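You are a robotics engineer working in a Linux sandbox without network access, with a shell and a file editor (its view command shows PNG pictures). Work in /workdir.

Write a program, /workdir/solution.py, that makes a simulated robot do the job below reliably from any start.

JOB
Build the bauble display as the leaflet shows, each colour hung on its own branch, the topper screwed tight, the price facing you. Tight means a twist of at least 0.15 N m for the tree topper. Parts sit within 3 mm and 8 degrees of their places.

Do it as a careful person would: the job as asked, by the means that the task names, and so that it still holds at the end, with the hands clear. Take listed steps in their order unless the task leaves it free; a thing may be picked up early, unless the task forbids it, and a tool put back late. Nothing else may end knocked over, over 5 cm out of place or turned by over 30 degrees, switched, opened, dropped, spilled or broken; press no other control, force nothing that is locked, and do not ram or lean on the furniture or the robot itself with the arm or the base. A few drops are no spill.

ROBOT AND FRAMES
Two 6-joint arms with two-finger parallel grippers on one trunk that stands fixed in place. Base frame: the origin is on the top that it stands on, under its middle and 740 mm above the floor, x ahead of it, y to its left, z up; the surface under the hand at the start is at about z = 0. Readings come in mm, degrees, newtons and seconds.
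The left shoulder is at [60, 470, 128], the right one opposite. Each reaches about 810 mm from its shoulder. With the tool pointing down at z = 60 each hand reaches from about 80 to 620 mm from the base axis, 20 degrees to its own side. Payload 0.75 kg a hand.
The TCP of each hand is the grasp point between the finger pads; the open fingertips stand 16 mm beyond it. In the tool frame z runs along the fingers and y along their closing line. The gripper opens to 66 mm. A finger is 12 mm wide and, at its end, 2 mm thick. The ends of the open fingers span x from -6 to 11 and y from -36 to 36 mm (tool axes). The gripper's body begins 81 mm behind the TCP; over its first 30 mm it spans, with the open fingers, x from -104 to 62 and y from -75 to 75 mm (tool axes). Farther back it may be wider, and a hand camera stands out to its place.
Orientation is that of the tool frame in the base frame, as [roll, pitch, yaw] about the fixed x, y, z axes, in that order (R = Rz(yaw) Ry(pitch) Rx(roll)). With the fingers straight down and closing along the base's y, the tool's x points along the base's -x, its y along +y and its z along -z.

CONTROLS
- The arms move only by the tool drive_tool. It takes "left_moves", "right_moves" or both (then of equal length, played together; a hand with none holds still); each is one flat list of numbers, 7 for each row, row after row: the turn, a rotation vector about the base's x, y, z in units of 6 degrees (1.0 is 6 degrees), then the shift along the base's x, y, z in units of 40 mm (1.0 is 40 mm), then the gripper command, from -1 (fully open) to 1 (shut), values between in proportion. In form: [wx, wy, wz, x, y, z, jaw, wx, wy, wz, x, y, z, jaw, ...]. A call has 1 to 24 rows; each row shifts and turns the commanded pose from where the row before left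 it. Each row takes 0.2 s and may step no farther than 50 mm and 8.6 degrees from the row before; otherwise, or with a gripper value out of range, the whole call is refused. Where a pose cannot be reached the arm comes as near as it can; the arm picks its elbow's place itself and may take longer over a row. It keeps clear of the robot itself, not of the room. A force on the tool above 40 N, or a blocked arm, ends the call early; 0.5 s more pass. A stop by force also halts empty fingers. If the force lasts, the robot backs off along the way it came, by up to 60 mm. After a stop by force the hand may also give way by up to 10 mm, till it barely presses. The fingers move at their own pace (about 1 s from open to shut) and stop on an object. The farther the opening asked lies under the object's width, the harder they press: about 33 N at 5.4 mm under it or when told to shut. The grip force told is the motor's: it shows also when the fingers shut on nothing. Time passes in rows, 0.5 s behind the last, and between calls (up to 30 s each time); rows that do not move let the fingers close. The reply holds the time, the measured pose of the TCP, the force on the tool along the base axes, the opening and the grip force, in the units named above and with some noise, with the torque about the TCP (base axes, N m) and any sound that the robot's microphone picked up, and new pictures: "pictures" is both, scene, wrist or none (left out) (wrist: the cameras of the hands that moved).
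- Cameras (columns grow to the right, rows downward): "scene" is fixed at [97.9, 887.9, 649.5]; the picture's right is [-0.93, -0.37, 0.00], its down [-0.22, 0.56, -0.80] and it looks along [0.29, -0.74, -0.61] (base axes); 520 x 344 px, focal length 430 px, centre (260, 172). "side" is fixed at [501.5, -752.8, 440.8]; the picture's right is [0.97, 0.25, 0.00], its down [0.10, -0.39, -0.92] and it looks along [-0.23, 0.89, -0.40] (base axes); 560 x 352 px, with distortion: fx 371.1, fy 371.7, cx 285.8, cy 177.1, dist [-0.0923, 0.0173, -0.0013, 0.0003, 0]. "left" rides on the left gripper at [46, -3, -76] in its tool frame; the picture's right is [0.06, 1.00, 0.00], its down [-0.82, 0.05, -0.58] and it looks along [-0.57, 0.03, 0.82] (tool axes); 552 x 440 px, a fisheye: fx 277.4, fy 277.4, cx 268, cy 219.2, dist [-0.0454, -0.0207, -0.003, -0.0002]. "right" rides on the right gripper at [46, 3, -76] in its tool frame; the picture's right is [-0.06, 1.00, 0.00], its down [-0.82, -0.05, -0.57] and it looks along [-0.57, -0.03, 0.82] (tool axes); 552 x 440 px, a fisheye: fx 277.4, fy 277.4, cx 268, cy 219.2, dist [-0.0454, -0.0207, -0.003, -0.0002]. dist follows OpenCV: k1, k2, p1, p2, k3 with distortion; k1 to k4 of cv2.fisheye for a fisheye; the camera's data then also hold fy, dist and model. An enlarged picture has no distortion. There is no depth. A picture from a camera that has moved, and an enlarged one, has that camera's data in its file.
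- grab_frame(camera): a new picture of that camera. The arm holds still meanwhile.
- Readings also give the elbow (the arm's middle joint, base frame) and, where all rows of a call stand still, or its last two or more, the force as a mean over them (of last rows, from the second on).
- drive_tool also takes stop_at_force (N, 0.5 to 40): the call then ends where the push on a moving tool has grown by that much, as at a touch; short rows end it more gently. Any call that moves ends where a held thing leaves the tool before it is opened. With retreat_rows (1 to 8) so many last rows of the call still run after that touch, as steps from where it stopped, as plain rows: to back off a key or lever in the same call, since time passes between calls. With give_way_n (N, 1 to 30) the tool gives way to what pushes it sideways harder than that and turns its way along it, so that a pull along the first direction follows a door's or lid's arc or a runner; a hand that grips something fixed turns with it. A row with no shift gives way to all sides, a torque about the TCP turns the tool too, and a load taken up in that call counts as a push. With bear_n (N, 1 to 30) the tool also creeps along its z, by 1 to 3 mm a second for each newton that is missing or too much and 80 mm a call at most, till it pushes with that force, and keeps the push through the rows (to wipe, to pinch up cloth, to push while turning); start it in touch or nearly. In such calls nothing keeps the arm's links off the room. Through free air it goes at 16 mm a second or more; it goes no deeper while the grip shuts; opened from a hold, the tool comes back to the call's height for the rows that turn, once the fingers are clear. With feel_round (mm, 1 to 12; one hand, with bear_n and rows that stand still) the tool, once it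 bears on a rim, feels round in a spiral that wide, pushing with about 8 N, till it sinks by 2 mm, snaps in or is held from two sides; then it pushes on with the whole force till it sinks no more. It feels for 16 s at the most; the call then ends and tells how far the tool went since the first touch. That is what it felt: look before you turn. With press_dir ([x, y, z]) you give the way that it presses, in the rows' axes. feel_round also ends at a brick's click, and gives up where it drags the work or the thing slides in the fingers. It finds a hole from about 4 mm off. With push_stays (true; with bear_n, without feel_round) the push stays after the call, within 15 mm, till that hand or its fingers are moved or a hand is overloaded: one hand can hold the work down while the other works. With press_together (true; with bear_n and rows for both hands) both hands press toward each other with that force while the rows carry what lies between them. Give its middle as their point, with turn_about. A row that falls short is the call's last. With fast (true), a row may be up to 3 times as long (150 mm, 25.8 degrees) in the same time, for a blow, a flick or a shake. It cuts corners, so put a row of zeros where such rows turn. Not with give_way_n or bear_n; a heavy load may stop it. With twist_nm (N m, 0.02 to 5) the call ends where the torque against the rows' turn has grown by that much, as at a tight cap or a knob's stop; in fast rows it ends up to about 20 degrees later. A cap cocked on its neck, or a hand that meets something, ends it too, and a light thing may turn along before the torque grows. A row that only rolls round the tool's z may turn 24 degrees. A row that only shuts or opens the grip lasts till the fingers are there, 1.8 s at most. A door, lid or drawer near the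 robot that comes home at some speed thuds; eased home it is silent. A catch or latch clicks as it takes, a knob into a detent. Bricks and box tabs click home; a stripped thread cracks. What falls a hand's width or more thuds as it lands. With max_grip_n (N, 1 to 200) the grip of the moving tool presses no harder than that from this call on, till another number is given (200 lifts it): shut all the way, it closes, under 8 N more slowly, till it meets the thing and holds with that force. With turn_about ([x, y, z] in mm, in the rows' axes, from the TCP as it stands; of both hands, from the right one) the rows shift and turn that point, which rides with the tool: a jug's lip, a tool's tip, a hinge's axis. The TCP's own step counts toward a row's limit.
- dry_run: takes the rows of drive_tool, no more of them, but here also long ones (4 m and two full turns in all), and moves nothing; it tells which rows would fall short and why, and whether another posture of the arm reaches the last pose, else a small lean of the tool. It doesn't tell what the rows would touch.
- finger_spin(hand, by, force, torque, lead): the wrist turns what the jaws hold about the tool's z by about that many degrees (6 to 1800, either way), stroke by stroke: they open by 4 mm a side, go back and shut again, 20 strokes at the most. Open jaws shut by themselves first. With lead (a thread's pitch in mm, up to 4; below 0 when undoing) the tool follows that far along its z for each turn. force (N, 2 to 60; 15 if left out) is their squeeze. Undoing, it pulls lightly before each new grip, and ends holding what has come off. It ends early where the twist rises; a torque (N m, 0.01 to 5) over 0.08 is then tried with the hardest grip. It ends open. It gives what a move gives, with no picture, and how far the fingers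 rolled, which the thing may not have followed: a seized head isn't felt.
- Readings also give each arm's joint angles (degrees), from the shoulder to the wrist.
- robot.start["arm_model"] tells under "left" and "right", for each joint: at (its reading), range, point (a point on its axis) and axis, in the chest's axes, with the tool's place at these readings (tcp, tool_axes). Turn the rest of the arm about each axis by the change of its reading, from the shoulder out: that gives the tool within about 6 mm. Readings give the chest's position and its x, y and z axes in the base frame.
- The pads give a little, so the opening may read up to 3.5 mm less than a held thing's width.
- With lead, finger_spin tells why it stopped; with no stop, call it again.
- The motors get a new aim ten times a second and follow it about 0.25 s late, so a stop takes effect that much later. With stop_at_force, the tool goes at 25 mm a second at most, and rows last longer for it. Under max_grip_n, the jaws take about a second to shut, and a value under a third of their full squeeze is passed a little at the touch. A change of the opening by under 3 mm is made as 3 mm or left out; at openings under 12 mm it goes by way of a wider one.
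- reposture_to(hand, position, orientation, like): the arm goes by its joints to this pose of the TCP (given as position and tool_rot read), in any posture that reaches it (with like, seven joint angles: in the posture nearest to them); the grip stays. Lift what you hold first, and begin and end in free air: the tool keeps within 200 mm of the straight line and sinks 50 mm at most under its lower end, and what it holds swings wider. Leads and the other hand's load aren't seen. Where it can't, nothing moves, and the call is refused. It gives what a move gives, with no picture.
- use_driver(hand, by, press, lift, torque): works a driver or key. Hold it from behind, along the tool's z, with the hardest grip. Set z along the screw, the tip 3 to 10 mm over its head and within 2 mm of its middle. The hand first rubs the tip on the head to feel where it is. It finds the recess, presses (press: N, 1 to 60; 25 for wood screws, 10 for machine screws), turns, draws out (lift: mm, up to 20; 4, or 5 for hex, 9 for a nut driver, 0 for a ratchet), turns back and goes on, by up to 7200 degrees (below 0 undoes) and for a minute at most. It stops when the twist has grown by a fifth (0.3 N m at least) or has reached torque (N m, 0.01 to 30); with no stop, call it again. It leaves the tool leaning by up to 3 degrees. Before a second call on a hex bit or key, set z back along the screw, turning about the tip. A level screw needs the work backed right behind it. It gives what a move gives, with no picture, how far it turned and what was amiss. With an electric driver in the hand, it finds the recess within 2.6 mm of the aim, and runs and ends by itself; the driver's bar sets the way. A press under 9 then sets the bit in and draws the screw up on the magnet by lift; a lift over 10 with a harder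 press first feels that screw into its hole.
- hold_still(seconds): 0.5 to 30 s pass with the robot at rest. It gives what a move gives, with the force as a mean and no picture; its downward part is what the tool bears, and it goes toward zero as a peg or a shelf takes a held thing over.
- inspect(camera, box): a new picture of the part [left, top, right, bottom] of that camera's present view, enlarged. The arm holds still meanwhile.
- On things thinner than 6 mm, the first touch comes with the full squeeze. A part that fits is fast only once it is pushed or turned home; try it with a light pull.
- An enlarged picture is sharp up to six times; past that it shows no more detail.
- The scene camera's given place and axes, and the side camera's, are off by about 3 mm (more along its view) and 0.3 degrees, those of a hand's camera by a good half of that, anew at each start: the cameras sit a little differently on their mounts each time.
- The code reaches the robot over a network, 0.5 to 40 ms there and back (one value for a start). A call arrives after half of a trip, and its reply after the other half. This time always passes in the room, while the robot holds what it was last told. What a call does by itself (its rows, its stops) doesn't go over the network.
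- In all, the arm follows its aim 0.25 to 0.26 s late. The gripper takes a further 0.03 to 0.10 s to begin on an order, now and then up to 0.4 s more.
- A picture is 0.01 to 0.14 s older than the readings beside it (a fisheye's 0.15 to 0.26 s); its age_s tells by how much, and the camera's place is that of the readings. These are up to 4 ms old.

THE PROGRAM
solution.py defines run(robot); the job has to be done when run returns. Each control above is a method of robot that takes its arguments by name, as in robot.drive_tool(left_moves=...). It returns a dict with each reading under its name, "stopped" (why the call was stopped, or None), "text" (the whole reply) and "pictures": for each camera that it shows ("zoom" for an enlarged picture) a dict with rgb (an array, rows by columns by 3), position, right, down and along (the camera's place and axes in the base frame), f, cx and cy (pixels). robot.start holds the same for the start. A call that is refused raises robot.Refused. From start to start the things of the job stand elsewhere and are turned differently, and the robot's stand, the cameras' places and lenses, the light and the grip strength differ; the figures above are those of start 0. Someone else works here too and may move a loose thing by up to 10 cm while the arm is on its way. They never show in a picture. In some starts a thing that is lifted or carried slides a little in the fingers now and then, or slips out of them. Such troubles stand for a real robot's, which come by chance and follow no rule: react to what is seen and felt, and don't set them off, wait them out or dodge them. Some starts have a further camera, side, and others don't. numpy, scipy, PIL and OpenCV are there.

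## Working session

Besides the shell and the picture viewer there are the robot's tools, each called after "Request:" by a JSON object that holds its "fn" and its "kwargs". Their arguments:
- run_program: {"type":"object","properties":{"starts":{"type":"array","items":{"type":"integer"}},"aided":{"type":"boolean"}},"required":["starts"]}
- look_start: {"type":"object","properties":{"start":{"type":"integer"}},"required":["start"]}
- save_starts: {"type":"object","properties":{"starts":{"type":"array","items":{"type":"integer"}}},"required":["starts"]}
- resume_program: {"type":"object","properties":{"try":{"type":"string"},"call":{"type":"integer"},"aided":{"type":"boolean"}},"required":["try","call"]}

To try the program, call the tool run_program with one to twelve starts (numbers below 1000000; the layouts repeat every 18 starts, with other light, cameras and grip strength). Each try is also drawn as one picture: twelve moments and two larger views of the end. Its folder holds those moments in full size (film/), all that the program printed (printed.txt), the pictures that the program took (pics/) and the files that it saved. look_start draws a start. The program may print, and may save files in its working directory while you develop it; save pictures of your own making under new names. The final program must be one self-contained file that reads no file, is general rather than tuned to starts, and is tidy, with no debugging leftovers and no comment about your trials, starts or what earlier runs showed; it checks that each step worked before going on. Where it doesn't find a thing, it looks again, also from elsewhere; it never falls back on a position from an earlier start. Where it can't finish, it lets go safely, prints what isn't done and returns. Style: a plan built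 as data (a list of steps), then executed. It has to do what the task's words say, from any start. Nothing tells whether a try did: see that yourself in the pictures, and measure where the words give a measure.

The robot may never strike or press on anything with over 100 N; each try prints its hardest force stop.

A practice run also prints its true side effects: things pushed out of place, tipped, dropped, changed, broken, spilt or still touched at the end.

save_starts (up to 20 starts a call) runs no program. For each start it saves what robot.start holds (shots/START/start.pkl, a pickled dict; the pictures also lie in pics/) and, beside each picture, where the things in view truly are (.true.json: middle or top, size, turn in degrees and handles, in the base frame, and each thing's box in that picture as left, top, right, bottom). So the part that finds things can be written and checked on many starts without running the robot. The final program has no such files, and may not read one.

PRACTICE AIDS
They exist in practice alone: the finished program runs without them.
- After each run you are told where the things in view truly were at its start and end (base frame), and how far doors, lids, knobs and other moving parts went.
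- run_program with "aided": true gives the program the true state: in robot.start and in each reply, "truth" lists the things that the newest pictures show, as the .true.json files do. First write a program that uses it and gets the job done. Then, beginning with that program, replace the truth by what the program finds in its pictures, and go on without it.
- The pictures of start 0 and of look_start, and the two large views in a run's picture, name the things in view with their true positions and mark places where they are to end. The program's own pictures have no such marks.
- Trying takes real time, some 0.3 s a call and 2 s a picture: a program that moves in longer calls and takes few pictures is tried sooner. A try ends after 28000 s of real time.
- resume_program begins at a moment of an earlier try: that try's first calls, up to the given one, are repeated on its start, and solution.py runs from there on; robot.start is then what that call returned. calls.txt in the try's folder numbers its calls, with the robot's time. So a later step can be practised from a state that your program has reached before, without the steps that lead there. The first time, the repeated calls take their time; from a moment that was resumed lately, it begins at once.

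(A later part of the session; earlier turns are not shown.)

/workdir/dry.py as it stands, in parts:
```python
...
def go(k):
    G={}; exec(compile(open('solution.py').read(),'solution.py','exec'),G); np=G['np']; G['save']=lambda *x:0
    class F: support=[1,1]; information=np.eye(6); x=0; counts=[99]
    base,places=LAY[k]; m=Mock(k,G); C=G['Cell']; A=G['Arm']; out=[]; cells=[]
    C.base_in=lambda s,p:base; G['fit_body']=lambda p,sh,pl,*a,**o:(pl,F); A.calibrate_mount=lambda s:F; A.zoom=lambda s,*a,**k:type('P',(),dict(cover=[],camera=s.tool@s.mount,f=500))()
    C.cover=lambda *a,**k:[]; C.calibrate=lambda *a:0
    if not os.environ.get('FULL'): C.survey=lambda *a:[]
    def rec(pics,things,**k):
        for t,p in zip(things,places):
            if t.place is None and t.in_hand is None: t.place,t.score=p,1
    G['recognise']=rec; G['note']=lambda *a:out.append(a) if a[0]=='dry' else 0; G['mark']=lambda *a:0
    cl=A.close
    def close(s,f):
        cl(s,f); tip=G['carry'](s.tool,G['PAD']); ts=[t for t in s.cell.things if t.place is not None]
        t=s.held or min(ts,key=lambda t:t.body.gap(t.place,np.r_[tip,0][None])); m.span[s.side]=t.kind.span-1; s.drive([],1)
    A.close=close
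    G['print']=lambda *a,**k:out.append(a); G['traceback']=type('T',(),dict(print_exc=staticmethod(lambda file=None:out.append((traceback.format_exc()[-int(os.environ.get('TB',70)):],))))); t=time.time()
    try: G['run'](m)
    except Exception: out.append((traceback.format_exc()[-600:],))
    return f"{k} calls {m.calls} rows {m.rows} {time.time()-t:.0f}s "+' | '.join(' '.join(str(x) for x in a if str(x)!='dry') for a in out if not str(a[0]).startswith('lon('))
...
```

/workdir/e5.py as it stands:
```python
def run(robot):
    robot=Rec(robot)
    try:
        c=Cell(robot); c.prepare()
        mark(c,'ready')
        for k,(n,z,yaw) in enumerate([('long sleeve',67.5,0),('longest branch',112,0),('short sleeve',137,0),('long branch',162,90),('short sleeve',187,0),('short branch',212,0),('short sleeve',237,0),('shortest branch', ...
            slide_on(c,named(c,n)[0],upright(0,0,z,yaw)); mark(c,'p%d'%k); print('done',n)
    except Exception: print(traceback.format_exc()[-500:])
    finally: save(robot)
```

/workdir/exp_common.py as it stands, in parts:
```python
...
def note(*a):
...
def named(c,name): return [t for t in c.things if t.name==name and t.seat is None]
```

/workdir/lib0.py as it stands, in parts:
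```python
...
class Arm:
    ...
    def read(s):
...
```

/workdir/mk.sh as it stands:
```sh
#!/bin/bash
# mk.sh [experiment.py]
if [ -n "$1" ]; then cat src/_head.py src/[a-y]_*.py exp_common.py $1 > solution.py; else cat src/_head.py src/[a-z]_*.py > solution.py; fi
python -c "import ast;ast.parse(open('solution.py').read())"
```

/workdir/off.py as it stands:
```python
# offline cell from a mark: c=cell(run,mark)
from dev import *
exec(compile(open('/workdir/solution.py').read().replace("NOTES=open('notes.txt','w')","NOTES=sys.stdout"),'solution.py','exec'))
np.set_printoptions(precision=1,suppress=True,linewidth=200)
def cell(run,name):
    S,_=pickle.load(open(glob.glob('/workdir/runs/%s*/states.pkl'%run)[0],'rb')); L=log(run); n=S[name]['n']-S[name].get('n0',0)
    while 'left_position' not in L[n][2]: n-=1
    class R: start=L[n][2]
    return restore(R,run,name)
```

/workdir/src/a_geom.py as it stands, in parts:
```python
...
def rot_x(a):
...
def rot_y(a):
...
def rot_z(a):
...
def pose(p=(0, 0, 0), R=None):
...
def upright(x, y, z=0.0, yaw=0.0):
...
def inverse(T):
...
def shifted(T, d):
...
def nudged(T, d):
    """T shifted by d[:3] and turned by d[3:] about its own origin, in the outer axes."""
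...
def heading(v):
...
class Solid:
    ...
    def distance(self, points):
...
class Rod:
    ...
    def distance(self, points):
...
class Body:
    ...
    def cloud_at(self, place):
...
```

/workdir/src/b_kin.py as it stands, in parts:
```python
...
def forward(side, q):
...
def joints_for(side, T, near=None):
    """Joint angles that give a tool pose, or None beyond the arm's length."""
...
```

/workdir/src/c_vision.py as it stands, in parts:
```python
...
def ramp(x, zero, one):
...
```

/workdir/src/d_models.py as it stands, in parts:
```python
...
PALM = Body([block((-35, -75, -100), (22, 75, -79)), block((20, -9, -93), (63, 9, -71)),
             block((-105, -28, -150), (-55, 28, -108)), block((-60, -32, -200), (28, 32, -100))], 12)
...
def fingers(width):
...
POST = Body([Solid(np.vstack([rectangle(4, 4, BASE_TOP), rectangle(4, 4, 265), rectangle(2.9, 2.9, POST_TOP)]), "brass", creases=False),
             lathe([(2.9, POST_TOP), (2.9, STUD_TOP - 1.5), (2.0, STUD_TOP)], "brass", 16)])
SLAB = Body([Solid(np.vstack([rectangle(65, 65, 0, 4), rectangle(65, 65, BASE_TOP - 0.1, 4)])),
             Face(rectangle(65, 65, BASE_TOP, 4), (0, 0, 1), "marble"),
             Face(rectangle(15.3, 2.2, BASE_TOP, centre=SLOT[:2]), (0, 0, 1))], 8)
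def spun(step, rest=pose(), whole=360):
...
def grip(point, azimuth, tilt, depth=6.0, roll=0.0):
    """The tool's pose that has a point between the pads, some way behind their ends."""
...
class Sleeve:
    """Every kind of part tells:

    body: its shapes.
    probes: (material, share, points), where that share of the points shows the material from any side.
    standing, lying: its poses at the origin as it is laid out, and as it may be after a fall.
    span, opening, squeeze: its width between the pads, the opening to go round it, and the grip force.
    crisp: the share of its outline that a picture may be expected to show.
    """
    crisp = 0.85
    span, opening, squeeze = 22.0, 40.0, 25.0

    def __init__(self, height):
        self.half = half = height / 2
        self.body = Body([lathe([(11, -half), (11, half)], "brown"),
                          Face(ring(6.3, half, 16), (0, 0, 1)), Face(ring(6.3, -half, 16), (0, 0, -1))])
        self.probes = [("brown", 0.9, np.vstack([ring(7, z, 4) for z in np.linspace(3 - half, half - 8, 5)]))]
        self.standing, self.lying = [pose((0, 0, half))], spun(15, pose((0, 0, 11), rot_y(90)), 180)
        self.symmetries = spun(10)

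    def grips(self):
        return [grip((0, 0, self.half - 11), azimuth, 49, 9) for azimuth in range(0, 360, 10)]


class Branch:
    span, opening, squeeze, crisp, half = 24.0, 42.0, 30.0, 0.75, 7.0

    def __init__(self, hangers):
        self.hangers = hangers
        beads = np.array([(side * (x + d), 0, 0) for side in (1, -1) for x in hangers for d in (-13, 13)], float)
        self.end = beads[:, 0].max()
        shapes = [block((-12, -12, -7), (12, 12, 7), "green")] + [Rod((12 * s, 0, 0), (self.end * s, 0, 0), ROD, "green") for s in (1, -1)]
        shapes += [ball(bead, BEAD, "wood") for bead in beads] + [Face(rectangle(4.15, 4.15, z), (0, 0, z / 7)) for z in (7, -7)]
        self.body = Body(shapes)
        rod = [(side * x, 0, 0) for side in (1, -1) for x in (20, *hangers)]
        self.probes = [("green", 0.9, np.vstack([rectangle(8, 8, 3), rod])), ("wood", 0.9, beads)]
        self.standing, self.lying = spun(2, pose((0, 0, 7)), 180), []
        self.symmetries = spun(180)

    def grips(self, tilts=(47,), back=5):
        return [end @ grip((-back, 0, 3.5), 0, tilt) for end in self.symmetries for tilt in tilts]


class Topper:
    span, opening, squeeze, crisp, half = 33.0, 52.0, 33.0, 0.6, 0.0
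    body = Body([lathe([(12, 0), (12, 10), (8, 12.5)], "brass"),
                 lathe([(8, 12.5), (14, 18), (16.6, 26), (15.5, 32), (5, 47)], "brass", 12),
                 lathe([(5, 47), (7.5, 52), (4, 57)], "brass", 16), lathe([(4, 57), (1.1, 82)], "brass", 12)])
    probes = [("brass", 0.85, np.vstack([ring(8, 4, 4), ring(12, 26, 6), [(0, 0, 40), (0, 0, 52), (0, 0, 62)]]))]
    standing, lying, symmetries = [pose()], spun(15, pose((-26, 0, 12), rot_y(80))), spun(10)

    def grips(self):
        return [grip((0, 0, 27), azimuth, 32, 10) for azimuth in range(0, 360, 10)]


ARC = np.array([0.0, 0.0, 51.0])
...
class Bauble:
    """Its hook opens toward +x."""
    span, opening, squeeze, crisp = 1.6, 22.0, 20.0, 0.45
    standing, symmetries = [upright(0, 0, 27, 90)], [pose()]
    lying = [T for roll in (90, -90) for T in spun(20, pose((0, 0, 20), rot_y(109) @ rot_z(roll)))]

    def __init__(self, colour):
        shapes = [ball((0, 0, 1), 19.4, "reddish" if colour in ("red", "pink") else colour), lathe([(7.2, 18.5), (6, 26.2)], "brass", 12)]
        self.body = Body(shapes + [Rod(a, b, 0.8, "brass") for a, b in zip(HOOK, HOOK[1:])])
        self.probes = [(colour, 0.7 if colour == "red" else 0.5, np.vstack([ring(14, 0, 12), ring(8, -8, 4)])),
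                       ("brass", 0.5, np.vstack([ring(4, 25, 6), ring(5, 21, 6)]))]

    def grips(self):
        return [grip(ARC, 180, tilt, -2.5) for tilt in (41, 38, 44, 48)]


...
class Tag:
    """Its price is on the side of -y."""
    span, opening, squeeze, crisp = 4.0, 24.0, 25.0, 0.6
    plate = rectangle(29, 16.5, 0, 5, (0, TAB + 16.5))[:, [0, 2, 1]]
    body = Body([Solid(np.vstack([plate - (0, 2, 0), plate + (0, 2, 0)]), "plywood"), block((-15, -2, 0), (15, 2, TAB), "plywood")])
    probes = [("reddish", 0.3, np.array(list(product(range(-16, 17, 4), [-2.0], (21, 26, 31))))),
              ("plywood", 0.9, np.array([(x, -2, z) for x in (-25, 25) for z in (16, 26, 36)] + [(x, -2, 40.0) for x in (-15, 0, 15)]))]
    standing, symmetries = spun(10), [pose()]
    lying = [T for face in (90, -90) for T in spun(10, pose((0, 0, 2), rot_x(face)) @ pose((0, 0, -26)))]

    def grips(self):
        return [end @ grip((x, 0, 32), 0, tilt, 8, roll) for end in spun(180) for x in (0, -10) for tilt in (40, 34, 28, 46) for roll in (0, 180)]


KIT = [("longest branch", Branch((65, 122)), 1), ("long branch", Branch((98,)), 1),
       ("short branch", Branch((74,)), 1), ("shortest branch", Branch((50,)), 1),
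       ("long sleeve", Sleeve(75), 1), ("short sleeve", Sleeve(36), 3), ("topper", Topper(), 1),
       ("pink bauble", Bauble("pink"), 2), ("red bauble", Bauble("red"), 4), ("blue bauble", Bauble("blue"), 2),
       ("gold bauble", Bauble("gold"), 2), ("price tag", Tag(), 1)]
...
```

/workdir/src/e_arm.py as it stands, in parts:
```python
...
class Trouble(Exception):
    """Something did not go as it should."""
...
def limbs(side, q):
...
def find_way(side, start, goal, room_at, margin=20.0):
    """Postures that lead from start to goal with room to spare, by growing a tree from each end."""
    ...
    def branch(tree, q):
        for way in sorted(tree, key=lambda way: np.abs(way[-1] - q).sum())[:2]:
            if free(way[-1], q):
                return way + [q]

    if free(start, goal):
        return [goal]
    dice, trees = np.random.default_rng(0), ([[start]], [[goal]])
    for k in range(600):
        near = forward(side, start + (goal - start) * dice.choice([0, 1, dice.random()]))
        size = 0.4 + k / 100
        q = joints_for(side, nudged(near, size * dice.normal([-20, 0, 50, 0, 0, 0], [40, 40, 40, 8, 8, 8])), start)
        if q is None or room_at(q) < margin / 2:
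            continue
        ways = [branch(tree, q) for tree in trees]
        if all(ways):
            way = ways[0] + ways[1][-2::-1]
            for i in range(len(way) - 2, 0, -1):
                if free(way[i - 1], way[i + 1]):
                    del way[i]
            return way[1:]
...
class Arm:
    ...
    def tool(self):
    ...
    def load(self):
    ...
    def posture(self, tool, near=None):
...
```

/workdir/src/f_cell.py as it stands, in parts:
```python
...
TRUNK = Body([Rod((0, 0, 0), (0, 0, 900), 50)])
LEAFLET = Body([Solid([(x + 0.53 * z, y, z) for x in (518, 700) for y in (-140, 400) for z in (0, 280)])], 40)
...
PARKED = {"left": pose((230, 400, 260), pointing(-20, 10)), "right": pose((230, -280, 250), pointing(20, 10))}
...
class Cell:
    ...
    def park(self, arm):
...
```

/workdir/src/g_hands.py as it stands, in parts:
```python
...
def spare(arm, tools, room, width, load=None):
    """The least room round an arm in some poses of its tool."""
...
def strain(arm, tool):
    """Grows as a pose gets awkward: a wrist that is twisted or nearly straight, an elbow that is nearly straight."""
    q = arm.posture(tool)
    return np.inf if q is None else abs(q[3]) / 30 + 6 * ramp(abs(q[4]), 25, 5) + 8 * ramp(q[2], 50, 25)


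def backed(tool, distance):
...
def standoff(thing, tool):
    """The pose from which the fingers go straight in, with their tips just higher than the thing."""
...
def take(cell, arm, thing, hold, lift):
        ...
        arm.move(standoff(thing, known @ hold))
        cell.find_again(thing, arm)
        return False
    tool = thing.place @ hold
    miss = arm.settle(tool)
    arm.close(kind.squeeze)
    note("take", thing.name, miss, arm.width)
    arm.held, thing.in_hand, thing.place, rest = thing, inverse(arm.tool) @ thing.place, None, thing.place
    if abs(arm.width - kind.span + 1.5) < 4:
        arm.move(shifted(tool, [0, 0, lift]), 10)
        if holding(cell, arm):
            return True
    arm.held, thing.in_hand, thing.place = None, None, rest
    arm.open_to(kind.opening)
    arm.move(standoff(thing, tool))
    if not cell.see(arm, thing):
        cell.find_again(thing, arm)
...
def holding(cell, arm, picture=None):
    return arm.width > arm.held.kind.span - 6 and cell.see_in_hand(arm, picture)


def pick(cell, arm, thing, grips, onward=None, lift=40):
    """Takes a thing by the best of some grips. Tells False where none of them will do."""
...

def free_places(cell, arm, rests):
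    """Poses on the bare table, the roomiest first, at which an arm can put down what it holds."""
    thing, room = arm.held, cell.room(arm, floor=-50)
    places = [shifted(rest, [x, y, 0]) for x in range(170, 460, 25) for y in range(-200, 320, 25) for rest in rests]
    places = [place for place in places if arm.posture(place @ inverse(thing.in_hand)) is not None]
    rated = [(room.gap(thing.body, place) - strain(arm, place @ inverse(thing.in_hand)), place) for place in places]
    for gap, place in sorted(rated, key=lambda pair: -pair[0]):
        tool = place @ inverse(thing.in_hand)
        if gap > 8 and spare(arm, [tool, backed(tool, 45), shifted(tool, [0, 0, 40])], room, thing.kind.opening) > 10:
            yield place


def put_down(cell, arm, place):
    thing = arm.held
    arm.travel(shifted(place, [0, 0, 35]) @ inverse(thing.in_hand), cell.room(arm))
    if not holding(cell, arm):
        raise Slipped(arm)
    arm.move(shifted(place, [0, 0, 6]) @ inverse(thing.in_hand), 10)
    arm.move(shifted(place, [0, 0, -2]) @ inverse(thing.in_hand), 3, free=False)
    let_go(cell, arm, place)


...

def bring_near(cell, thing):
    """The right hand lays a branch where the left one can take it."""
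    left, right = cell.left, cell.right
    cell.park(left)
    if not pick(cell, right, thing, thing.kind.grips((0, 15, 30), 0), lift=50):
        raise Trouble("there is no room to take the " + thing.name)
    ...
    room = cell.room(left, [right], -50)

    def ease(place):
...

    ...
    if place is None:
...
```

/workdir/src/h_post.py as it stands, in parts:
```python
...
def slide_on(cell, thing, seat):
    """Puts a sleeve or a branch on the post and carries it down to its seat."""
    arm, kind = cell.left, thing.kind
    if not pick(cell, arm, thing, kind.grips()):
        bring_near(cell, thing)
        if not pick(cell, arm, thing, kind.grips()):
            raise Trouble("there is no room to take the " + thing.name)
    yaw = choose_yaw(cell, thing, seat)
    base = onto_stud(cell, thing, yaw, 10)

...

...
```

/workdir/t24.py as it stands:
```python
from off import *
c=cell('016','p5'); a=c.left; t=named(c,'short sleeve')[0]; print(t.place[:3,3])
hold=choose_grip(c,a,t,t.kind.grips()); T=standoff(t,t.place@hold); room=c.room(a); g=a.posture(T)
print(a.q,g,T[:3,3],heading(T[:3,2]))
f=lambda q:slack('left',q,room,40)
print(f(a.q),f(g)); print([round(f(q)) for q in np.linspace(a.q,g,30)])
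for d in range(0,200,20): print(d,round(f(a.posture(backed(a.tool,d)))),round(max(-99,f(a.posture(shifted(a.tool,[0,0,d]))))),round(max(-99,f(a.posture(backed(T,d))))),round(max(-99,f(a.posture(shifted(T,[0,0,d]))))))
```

```bash
cd /workdir; export OMP_NUM_THREADS=1 OPENBLAS_NUM_THREADS=1; python - <<'E'
def sub(f,a,b):
    s=open(f).read(); assert s.count(a)==1,(f,a); open(f,'w').write(s.replace(a,b))
f='src/e_arm.py'
sub(f,'''    for k in range(600):
        near = forward(side, start + (goal - start) * dice.choice([0, 1, dice.random()]))
        size = 0.4 + k / 100
        q = joints_for(side, nudged(near, size * dice.normal([-20, 0, 50, 0, 0, 0], [40, 40, 40, 8, 8, 8])), start)
''','''    for k in range(1500):
        near, size = start + (goal - start) * dice.choice([0, 1, dice.random()]), 0.3 + dice.random() * min(3, k / 25)
        q = joints_for(side, nudged(forward(side, near), size * dice.normal([-20, 0, 50, 0, 0, 0], [40, 40, 40, 8, 8, 8])), near)
''')
sub(f,'for way in sorted(tree, key=lambda way: np.abs(way[-1] - q).sum())[:2]:','for way in sorted(tree, key=lambda way: np.abs(way[-1] - q) @ [6, 6, 6, 3, 3, 2])[:2]:')
sub('src/g_hands.py','''a wrist that is twisted or nearly straight, an elbow''','''a wrist that is twisted, folded or nearly straight, an elbow''')
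sub('src/g_hands.py','''    return np.inf if q is None else abs(q[3]) / 30 + 6 * ramp(abs(q[4]), 25, 5) + 8 * ramp(q[2], 50, 25)''',
'''    if q is None:
        return np.inf
    return abs(q[3]) / 30 + 3 * ramp(abs(q[5]), 90, 165) + 3 * ramp(q[4], 90, 120) + 6 * ramp(abs(q[4]), 25, 5) + 8 * ramp(q[2], 50, 25)''')
sub('dry.py',"dict(print_exc=","dict(format_exc=lambda:traceback.format_exc()[-int(os.environ.get('TB',70)):],print_exc=")
sub('e5.py',"; print('done',n)","")
E
./mk.sh e5.py; cat >> t24.py <<'E'
import time; t0=time.time(); w=find_way('left',a.q,g,f); print(np.array(w),time.time()-t0)
t0=time.time(); g=np.array([ -81.4,26.6,99.6,15.5,100.5,-163.5]); w=find_way('left',a.q,g,f); print(np.array(w),time.time()-t0)
E
python t24.py | tail -12; time python dry.py
```

```text
140 35 35 -6 35
160 35 35 -6 35
180 35 35 -6 35
[[ -23.   -13.6  103.8  -36.4   71.5   71.3]
 [ -35.2  -13.6  111.5  -37.5   72.4   42.3]
 [ -99.9    3.8  121.9   31.    86.6 -143.8]
 [-100.7   13.2  122.5   36.3   82.1 -146.8]] 0.36095643043518066
[[ -23.   -13.6  103.8  -36.4   71.5   71.3]
 [ -32.1  -11.4  108.5  -40.4   74.9   39.9]
 [ -78.8    0.2  115.3    2.2   73.7 -124.3]
 [ -76.9   13.6  109.1    7.8   82.8 -145.8]
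 [ -81.4   26.6   99.6   15.5  100.5 -163.5]] 0.41084885597229004
0 calls 231 rows 1202 10s [ 170. -200.] 75 20 | [ 170. -175.] 75 20
1 calls 257 rows 1362 12s [ 170. -200.] 75 9 | [ 270. -200.] 120 22 | [ 320. -200.] 120 23 | [ 195. -200.] 75 20
2 calls 270 rows 1480 14s [ 170. -150.] 75 19 | [ 320. -175.] 135 21 | [ 320. -175.] 135 21 | [220. 175.] 75 13
3 calls 252 rows 1372 13s [ 170. -200.] 90 17 | [ 270. -200.] 135 17 | [ 370. -175.] -60 23
4 calls 234 rows 1211 10s [ 170. -200.] 75 20 | [ 170. -200.] 75 20
5 calls 230 rows 1244 10s [ 170. -100.] -105 17 | [ 270. -175.] 135 20 | [ 370. -175.] -45 22 | " + thing.name)
Trouble: there is no room to take the shortest branch

6 calls 246 rows 1345 11s [170.   0.] -105 11 | [ 170. -200.] 75 20 | [ 220. -200.] 75 21
7 calls 251 rows 1297 12s [ 170. -150.] 75 19 | [ 170. -200.] 75 20 | [ 170. -200.] 75 20
8 calls 250 rows 1294 11s [ 170. -200.] 75 20 | [ 170. -200.] 75 20 | [ 370. -175.] -45 22
9 calls 252 rows 1331 13s [ 195. -125.] 75 7 | [ 170. -200.] 75 20 | [ 245. -200.] 90 22
10 calls 237 rows 1242 11s [ 170. -150.] 75 19 | [ 170. -200.] 75 20
11 calls 235 rows 1245 12s [ 170. -150.] 75 19 | [ 170. -200.] 75 20
12 calls 256 rows 1329 12s [ 170. -200.] 75 20 | [ 295. -175.] 135 21 | [ 395. -150.] -45 22
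13 calls 229 rows 1187 10s [ 170. -200.] 75 20 | [ 170. -200.] 75 20
14 calls 255 rows 1323 13s [ 170. -125.] 75 14 | [ 170. -200.] 75 20 | [ 195. -200.] 75 20
15 calls 262 rows 1380 14s [ 170. -175.] 75 15 | [195.  25.] 75 12 | [ 320. -200.] 120 23 | [ 195. -200.] 75 20
16 calls 142 rows 836 7s [ 170. -200.] 90 11 | [ 170. -200.] 75 15 | ypeError: Sleeve.grips() takes 1 positional argument but 3 were given

17 calls 250 rows 1317 13s [ 170. -100.] 75 8 | [ 170. -200.] 75 20 | [ 270. -175.] 90 21
real	1m49.660s
user	3m29.674s
sys	0m0.251s
```

```bash
cd /workdir; export OMP_NUM_THREADS=1 OPENBLAS_NUM_THREADS=1; cat > t25.py <<'E'
from off import *
LAY=pickle.load(open('layouts.pkl','rb'))
names=[n for n,k,c in KIT for _ in range(c)]
for k in range(18):
    base,pl=LAY[k]
    print(k,'base(%.0f,%.0f,%.0f)'%(*base[:2,3],heading(base[:,0])),' '.join('%s(%.0f,%.0f%s)'%(''.join(w[0] for w in n.split()),*p[:2,3],',%.0f'%heading(p[:,0]) if 'branch' in n or 'tag' in n else '') for n,p in zip(names,pl) if 'bauble' not in n))
E
python t25.py
```

```text
0 base(373,154,-82) lb(346,-242,13) lb(376,-155,-4) sb(357,-102,-1) sb(378,-35,0) ls(444,-2) ss(158,228) ss(355,278) ss(401,270) t(375,38) pt(426,358,-98)
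1 base(353,125,-95) lb(301,-233,-12) lb(335,-149,1) sb(398,-98,4) sb(258,-28,14) ls(452,103) ss(229,150) ss(239,205) ss(252,250) t(185,138) pt(420,350,-93)
2 base(393,161,-107) lb(420,-227,10) lb(341,-160,0) sb(440,-108,-2) sb(348,-52,0) ls(467,-25) ss(185,187) ss(261,171) ss(267,274) t(260,2) pt(481,385,-88)
3 base(390,156,-105) lb(263,-239,15) lb(362,-159,-1) sb(315,-104,-3) sb(222,10,176) ls(487,25) ss(237,267) ss(206,174) ss(275,208) t(175,115) pt(474,345,-91)
4 base(418,134,-90) lb(393,-240,2) lb(354,-176,6) sb(378,-109,-5) sb(318,-58,0) ls(474,-37) ss(152,158) ss(289,200) ss(405,260) t(278,5) pt(415,359,-88)
5 base(382,138,-85) lb(291,-253,12) lb(297,-165,-7) sb(389,-106,0) sb(375,-50,2) ls(379,25) ss(165,170) ss(257,269) ss(342,247) t(310,8) pt(442,355,-89)
6 base(402,157,-81) lb(389,-252,4) lb(282,-151,-3) sb(365,-105,0) sb(368,-40,12) ls(486,24) ss(189,267) ss(262,287) ss(214,170) t(250,0) pt(422,366,-95)
7 base(366,107,-83) lb(288,-220,3) lb(345,-169,2) sb(341,-111,3) sb(398,-40,4) ls(471,45) ss(371,212) ss(246,165) ss(193,140) t(212,92) pt(451,362,-91)
8 base(395,146,-78) lb(397,-251,1) lb(426,-186,12) sb(381,-108,1) sb(305,-12,162) ls(407,14) ss(200,204) ss(222,252) ss(359,263) t(188,135) pt(395,356,-93)
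9 base(356,136,-94) lb(407,-261,5) lb(315,-177,-10) sb(360,-91,1) sb(318,-30,0) ls(446,-6) ss(194,213) ss(192,168) ss(287,267) t(208,50) pt(456,350,-94)
10 base(368,155,-84) lb(341,-246,-16) lb(351,-162,-3) sb(382,-107,-6) sb(368,-15,6) ls(461,52) ss(253,151) ss(224,246) ss(419,286) t(178,118) pt(456,383,-89)
11 base(350,154,-104) lb(278,-204,2) lb(348,-158,0) sb(364,-92,-1) sb(290,0,170) ls(442,31) ss(202,145) ss(210,93) ss(232,272) t(292,50) pt(414,385,-91)
12 base(406,134,-90) lb(479,-240,-6) lb(426,-165,10) sb(403,-95,2) sb(312,-8,146) ls(496,-17) ss(236,263) ss(277,218) ss(387,268) t(190,95) pt(448,353,-97)
13 base(406,141,-72) lb(305,-213,5) lb(381,-150,3) sb(343,-100,-1) sb(445,-42,174) ls(428,24) ss(176,220) ss(286,179) ss(344,279) t(245,100) pt(487,356,-94)
14 base(359,119,-90) lb(439,-246,-2) lb(309,-175,5) sb(347,-105,1) sb(398,-55,168) ls(419,18) ss(185,202) ss(177,125) ss(261,257) t(225,58) pt(450,378,-87)
15 base(388,99,-90) lb(249,-224,-1) lb(384,-171,4) sb(297,-114,-4) sb(318,-40,0) ls(467,-32) ss(216,167) ss(284,228) ss(420,210) t(270,12) pt(425,370,-86)
16 base(375,151,-128) lb(383,-237,-7) lb(372,-169,-5) sb(345,-109,1) sb(250,-48,18) ls(446,-4) ss(224,257) ss(360,277) ss(216,139) t(252,60) pt(400,361,-97)
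17 base(386,141,-93) lb(384,-253,-8) lb(297,-154,-5) sb(354,-105,0) sb(368,-32,28) ls(489,15) ss(187,199) ss(268,192) ss(254,268) t(185,82) pt(429,383,-81)
```

```bash
cd /workdir; export OMP_NUM_THREADS=1 OPENBLAS_NUM_THREADS=1; python - <<'E'
def sub(f,a,b):
    s=open(f).read(); assert s.count(a)==1,(f,a); open(f,'w').write(s.replace(a,b))
f='src/d_models.py'
sub(f,'''    crisp: the share of its outline that a picture may be expected to show.
''','''    crisp: the share of its outline that a picture may be expected to show.
    grips, loose_grips: poses of the tool on it, for fitting it and for merely standing it elsewhere.
''')
sub(f,'''    def grips(self):
        return [grip((0, 0, self.half - 11), azimuth, 49, 9) for azimuth in range(0, 360, 10)]
''','''        self.grips = [grip((0, 0, half - 11), azimuth, 49, 9) for azimuth in range(0, 360, 10)]
        self.loose_grips = [grip((0, 0, half - 11), azimuth, tilt, 9, roll)
                            for azimuth in range(0, 360, 15) for tilt, roll in ((0, 0), (25, 0), (60, 0), (35, 180), (45, 180))]
''')
sub(f,'''        self.symmetries = spun(10)

''','''        self.symmetries = spun(10)
''')
sub(f,'''        self.symmetries = spun(180)

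    def grips(self, tilts=(47,), back=5):
        return [end @ grip((-back, 0, 3.5), 0, tilt) for end in self.symmetries for tilt in tilts]
''','''        self.symmetries = spun(180)
        self.grips = [end @ grip((-5, 0, 3.5), 0, 47) for end in self.symmetries]
        self.loose_grips = [end @ grip((0, 0, 3.5), 0, tilt) for end in self.symmetries for tilt in (0, 15, 30, 45)]
        self.loose_grips += [end @ pose(R=rot_x(aside)) @ grip((x, 0, 0), 0, tilt, 2.5)
                             for end in self.symmetries for x in (-24, 24) for aside in (25, -25) for tilt in (0, 20)]
''')
sub(f,'''
    def grips(self):
        return [grip((0, 0, 27), azimuth, 32, 10) for azimuth in range(0, 360, 10)]
''','''    grips = [grip((0, 0, 27), azimuth, 32, 10) for azimuth in range(0, 360, 10)]
    loose_grips = [grip((0, 0, 27), azimuth, tilt, 10, roll)
                   for azimuth in range(0, 360, 15) for tilt, roll in ((0, 0), (45, 0), (60, 0), (32, 180), (45, 180))]
''')
sub(f,'''
    def grips(self):
        return [grip(ARC, 180, tilt, -2.5) for tilt in (41, 38, 44, 48)]
''','')
sub(f,'''rot_y(109) @ rot_z(roll)))]
''','''rot_y(109) @ rot_z(roll)))]
    grips = [grip(ARC, 180, tilt, -2.5) for tilt in (41, 38, 44, 48)]
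    loose_grips = []
''')
sub(f,'''
    def grips(self):
        return [end @ grip((x, 0, 32), 0, tilt, 8, roll) for end in spun(180) for x in (0, -10) for tilt in (40, 34, 28, 46) for roll in (0, 180)]
''','''    grips = [end @ grip((x, 0, 29), 0, tilt, 8, roll) for end in spun(180) for x in (0, -8) for tilt in (40, 34, 28, 46) for roll in (0, 180)]
    loose_grips = []
''')
f='src/g_hands.py'; s=open(f).read()
i=s.index('def free_places'); j=s.index('def put_down')
s=s[:i]+'''def handy_place(cell, arm):
    """A pose on the bare table at which an arm can stand what it holds, and the left hand can take it well."""
    thing, kind, left = arm.held, arm.held.kind, cell.left
    room, later = cell.room(arm, [left], -50), cell.room(left, [cell.right], -50)

    def ease(hand, tool, room):
        return min(20, spare(hand, [tool, backed(tool, 45), shifted(tool, [0, 0, 40])], room, kind.opening)) - 2 * strain(hand, tool)

    rated = []
    for x, y, rest in product(range(170, 460, 30), range(-200, 330, 30), spun(20, kind.standing[0])):
        place = shifted(rest, [x, y, 0])
        cost = strain(arm, place @ inverse(thing.in_hand)) + np.hypot(x - 230, y - 60) / 150
        gap = room.gap(thing.body, place) if cost < 8 else 0
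        if gap > 10:
            holds = sorted(kind.grips[::1 + len(kind.grips) // 12], key=lambda hold: strain(left, place @ hold))[:4]
            rated.append((cost + strain(left, place @ holds[0]) - gap / 6, place, holds))
    best = (0, None)
    for _, place, holds in sorted(rated, key=lambda entry: entry[0])[:150]:
        rating = min(ease(arm, place @ inverse(thing.in_hand), room), max(ease(left, place @ hold, later) for hold in holds))
        best = (rating, place) if rating > best[0] + 2 else best
    if best[1] is None:
        raise Trouble("there is no room to put down the " + thing.name)
    return best[1]


'''+s[j:]
i=s.index('def bring_near')
s=s[:i]+'''def fetch(cell, thing, onward=None, lift=40):
    """Gets a thing into the left hand. Where that can't take it as it lies, a hand first stands it elsewhere."""
    left, right = cell.left, cell.right
    for _ in range(3):
        if pick(cell, left, thing, thing.kind.grips, onward, lift):
            return
        for arm, other in ((right, left), (left, right))[::1 if thing.place[1, 3] < 50 else -1]:
            cell.park(other)
            if pick(cell, arm, thing, thing.kind.loose_grips, lift=lift):
                place = handy_place(cell, arm)
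                note("dry", arm.side[0], thing.name, place[:2, 3].round(), round(heading(place[:, 0])))
                put_down(cell, arm, place)
                cell.park(right)
                break
        else:
            break
    raise Trouble("there is no room to take the " + thing.name)
'''
s=s.replace('''    if abs(arm.width - kind.span + 1.5) < 4:''','''    if kind.thinnest - 4 < arm.width < kind.span + 2.5:''').replace("arm.width > arm.held.kind.span - 6 and","arm.width > arm.held.kind.thinnest - 4 and")
open(f,'w').write(s)
f='src/d_models.py'
sub(f,"span, opening, squeeze: its width between the pads, the opening to go round it, and the grip force.","thinnest, span: its least and most width between the pads.\n    opening, squeeze: the opening to go round it, and the grip force.")
sub(f,"    span, opening, squeeze = 22.0, 40.0, 25.0","    thinnest, span, opening, squeeze = 20.0, 22.0, 40.0, 33.0")
sub(f,"    span, opening, squeeze, crisp, half = 24.0, 42.0, 30.0, 0.75, 7.0","    thinnest, span, opening, squeeze, crisp, half = 6.6, 24.0, 42.0, 33.0, 0.75, 7.0")
sub(f,"    span, opening, squeeze, crisp, half = 33.0,","    thinnest, span, opening, squeeze, crisp, half = 28.0, 33.0,")
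sub(f,"    span, opening, squeeze, crisp = 1.6,","    thinnest, span, opening, squeeze, crisp = 1.6, 1.6,")
sub(f,"    span, opening, squeeze, crisp = 4.0, 24.0, 25.0,","    thinnest, span, opening, squeeze, crisp = 4.0, 4.0, 24.0, 33.0,")
sub('src/h_post.py','''    if not pick(cell, arm, thing, kind.grips()):
        bring_near(cell, thing)
        if not pick(cell, arm, thing, kind.grips()):
            raise Trouble("there is no room to take the " + thing.name)
''','''    fetch(cell, thing)
''')
sub('e5.py',"            slide_on(c,","            slide_on(c,")
s=open('e5.py').read().replace("    except Exception","        fetch(c,named(c,'topper')[0])\n    except Exception"); open('e5.py','w').write(s)
E
./mk.sh e5.py; time python dry.py 2>&1 | sed 's/ branch//g; s/\. */ /g' | cut -c1-250
```

```text
0 calls 264 rows 1408 19s r longest [ 170 -200 ] 80 | r long [ 260 -200 ] 120 | r topper [170 -80 ] 160
1 calls 273 rows 1432 17s r longest [ 170 -200 ] 60 | r long [ 290 -200 ] 120 | r short [ 320 -200 ] 120 | r shortest [ 320 -200 ] 120
2 calls 277 rows 1482 18s r longest [ 170 -170 ] 80 | r long [ 320 -200 ] 120 | r short [ 320 -200 ] 120 | r shortest [ 410 -170 ] 120
3 calls 261 rows 1381 16s r longest [ 170 -170 ] 80 | r long [ 170 -170 ] 80 | r shortest [ 320 -200 ] -60
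4 calls 249 rows 1270 15s r longest [ 170 -200 ] 80 | r long [ 290 -200 ] 120
5 calls 227 rows 1245 15s r longest [170 -80 ] -120 | r long [ 290 -200 ] 120 | r short [ 320 -200 ] 120 | " + thing name)
Trouble: there is no room to take the shortest

6 calls 262 rows 1428 17s r longest [200 40 ] -120 | r long [ 260 -200 ] 120 | r shortest [ 380 -170 ] 120
7 calls 265 rows 1365 18s r longest [ 170 -200 ] 80 | r long [ 170 -200 ] 80 | r short [ 290 -200 ] 120
8 calls 262 rows 1372 17s r longest [ 170 -200 ] 80 | r long [ 290 -200 ] 120 | r short [ 320 -200 ] 120
9 calls 261 rows 1369 18s r longest [ 170 -110 ] 60 | r long [ 260 -200 ] 120 | r shortest [ 320 -200 ] 120
10 calls 248 rows 1296 15s r longest [ 170 -200 ] 80 | r long [ 290 -200 ] 120
11 calls 246 rows 1290 17s r longest [ 170 -170 ] 80 | r long [ 260 -200 ] 120
12 calls 265 rows 1361 17s r longest [ 170 -200 ] 80 | r long [ 290 -200 ] 120 | r short [ 380 -170 ] -60
13 calls 240 rows 1238 14s r longest [ 170 -200 ] 80 | r long [ 170 -200 ] 80
14 calls 264 rows 1353 18s r longest [ 170 -110 ] 40 | r long [ 170 -200 ] 80 | r shortest [ 320 -200 ] 120
15 calls 276 rows 1443 20s r longest [ 170 -170 ] 80 | r long [170 40 ] 60 | r short [ 320 -200 ] 120 | r shortest [ 320 -200 ] 120
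16 calls 296 rows 1609 27s r longest [ 230 -200 ] 120 | r long [ 260 -200 ] 120 | l short sleeve [ 200 -170 ] -80 | r short [ 320 -200 ] 120 | r shortest [ 320 -200 ] 120
17 calls 260 rows 1339 18s r longest [170 -80 ] 40 | r long [ 260 -200 ] 120 | r shortest [350 -80 ] 0
real	2m42.341s
user	5m11.819s
sys	0m0.473s
```

```bash
cd /workdir; export OMP_NUM_THREADS=1 OPENBLAS_NUM_THREADS=1; cat >> off.py <<'E'
TREE=[('price tag',upright(0,-48,20)),('long sleeve',upright(0,0,67.5)),('longest branch',upright(0,0,112)),('short sleeve',upright(0,0,137)),('long branch',upright(0,0,162,90)),('short sleeve',upright(0,0,187)),('short branch',upright(0,0,212)),('short sleeve',upright(0,0,237)),('shortest branch',upright(0,0,262,90)),('topper',upright(0,0,269))]
def staged(k,n):
    LAY=pickle.load(open('/workdir/layouts.pkl','rb'))
    class R: start=pickle.load(open(f'/workdir/shots/{k}/start.pkl','rb'))
    c=Cell(R); c.base=LAY[k][0]; c.surveyed=True
    for t,p in zip(c.things,LAY[k][1]): t.place=p
    for a in (c.left,c.right): a.read=a.posture(PARKED[a.side])
    for name,seat in TREE[:n]:
        t=named(c,name)[0]; t.seat=seat; t.place=c.base@seat
    return c
def why(c,arm,tool,width,without=(),load=None):
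    q=arm.posture(tool)
    if q is None: return 'unreachable'
    out={}
    for nm,cl in [(t.name+str(i),t.body.cloud_at(t.place)) for i,t in enumerate(c.things) if t.place is not None and t not in without]+[('post',POST.cloud_at(c.base)),('slab',SLAB.cloud_at(c.base)),('leaflet',LEAFLET.cloud),('trunk',TRUNK.cloud)]:
        out[nm+'/f']=fingers(round(width)).gap(tool,cl); out[nm+'/p']=PALM.gap(tool,cl)-5
        out[nm+'/l']=min((l.distance(cl[:,:3])-cl[:,3]).min()-15 for l in limbs(arm.side,q))
        if load: out[nm+'/load']=load[0].gap(tool@load[1],cl)
    return [(k,round(v,1)) for k,v in sorted(out.items(),key=lambda kv:kv[1])[:2]]
E
cat > t26.py <<'E'
from off import *
c=staged(5,8); t=named(c,'shortest branch')[0]
for h in t.kind.loose_grips: print(why(c,c.right,t.place@h,42,[t]),why(c,c.right,shifted(t.place@h,[0,0,40]),42,[t]),why(c,c.right,standoff(t,t.place@h),42,[t]))
for h in t.kind.grips: print(why(c,c.left,t.place@h,42,[t]))
E
python t26.py | sed 's/np.float64//g'
```

```text
[('longest branch0/p', (-19.5)), ('longest branch0/f', (5.5))] [('longest branch0/f', (0.8)), ('longest branch0/p', (16.5))] [('longest branch0/f', (0.8)), ('longest branch0/p', (14.5))]
[('longest branch0/p', (-4.5)), ('topper8/f', (16.1))] [('longest branch0/f', (3.0)), ('longest branch0/p', (23.6))] [('longest branch0/f', (9.5)), ('topper8/f', (18.0))]
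[('topper8/p', (-5.8)), ('topper8/f', (7.4))] [('topper8/f', (14.5)), ('longest branch0/f', (16.1))] [('topper8/f', (15.5)), ('topper8/p', (29.1))]
[('topper8/p', (-10.3)), ('topper8/f', (0.8))] [('topper8/f', (11.8)), ('topper8/p', (18.0))] [('topper8/f', (12.7)), ('topper8/p', (27.7))]
[('longest branch0/p', (-9.0)), ('longest branch0/f', (5.5))] [('longest branch0/f', (0.8)), ('longest branch0/p', (16.5))] [('longest branch0/f', (0.8)), ('longest branch0/p', (14.5))]
[('longest branch0/p', (-17.6)), ('longest branch0/f', (7.4))] [('longest branch0/f', (0.8)), ('longest branch0/p', (13.3))] [('longest branch0/f', (0.8)), ('longest branch0/p', (12.6))]
[('longest branch0/p', (-16.5)), ('longest branch0/f', (5.5))] unreachable unreachable
unreachable unreachable unreachable
[('longest branch0/p', (8.7)), ('topper8/f', (25.5))] [('longest branch0/f', (31.1)), ('topper8/f', (32.0))] [('longest branch0/p', 35.0), ('long branch1/p', 35.0)]
[('topper8/f', (20.7)), ('longest branch0/p', (28.3))] [('topper8/f', (31.2)), ('longest branch0/p', 35.0)] [('topper8/f', (32.9)), ('longest branch0/p', 35.0)]
[('longest branch0/p', (-19.0)), ('short branch2/l', (-17.2))] [('short branch2/p', (-21.4)), ('short branch2/l', (-9.9))] unreachable
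[('topper8/p', (-13.2)), ('topper8/f', (-12.4))] [('short branch2/p', (-8.4)), ('topper8/f', (-6.4))] [('topper8/f', (-8.9)), ('short branch2/p', (-1.7))]
[('longest branch0/p', (8.7)), ('leaflet/p', (34.7))] [('longest branch0/f', (31.1)), ('longest branch0/p', 35.0)] [('longest branch0/p', 35.0), ('long branch1/p', 35.0)]
[('longest branch0/p', (11.9)), ('long branch1/p', 35.0)] [('longest branch0/f', (31.4)), ('longest branch0/p', 35.0)] [('longest branch0/p', 35.0), ('long branch1/p', 35.0)]
unreachable unreachable unreachable
[('longest branch0/p', (-16.0)), ('short branch2/p', (-1.8))] [('short branch2/p', (-14.2)), ('longest branch0/p', (-14.0))] [('longest branch0/p', (-7.0)), ('short branch2/p', (-1.8))]
unreachable unreachable unreachable
unreachable unreachable unreachable
[('longest branch0/p', (8.7)), ('long branch1/p', 35.0)] [('longest branch0/f', (31.1)), ('longest branch0/p', 35.0)] [('longest branch0/p', 35.0), ('long branch1/p', 35.0)]
[('longest branch0/p', (14.2)), ('long branch1/p', 35.0)] [('longest branch0/f', (32.1)), ('longest branch0/p', 35.0)] [('longest branch0/p', 35.0), ('long branch1/p', 35.0)]
[('short branch2/l', (-10.8)), ('topper8/p', (-5.5))] [('short branch2/l', (-4.4)), ('longest branch0/p', (0.4))] unreachable
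unreachable unreachable unreachable
[('longest branch0/p', (15.0)), ('topper8/f', (25.5))] [('longest branch0/f', (31.1)), ('topper8/f', (32.4))] [('longest branch0/p', 35.0), ('long branch1/p', 35.0)]
[('longest branch0/p', (6.3)), ('topper8/f', (27.4))] [('longest branch0/f', (26.9)), ('longest branch0/p', (31.9))] [('longest branch0/p', 35.0), ('long branch1/p', 35.0)]
[('topper8/p', (-6.4)), ('topper8/f', (-0.2))]
unreachable
```

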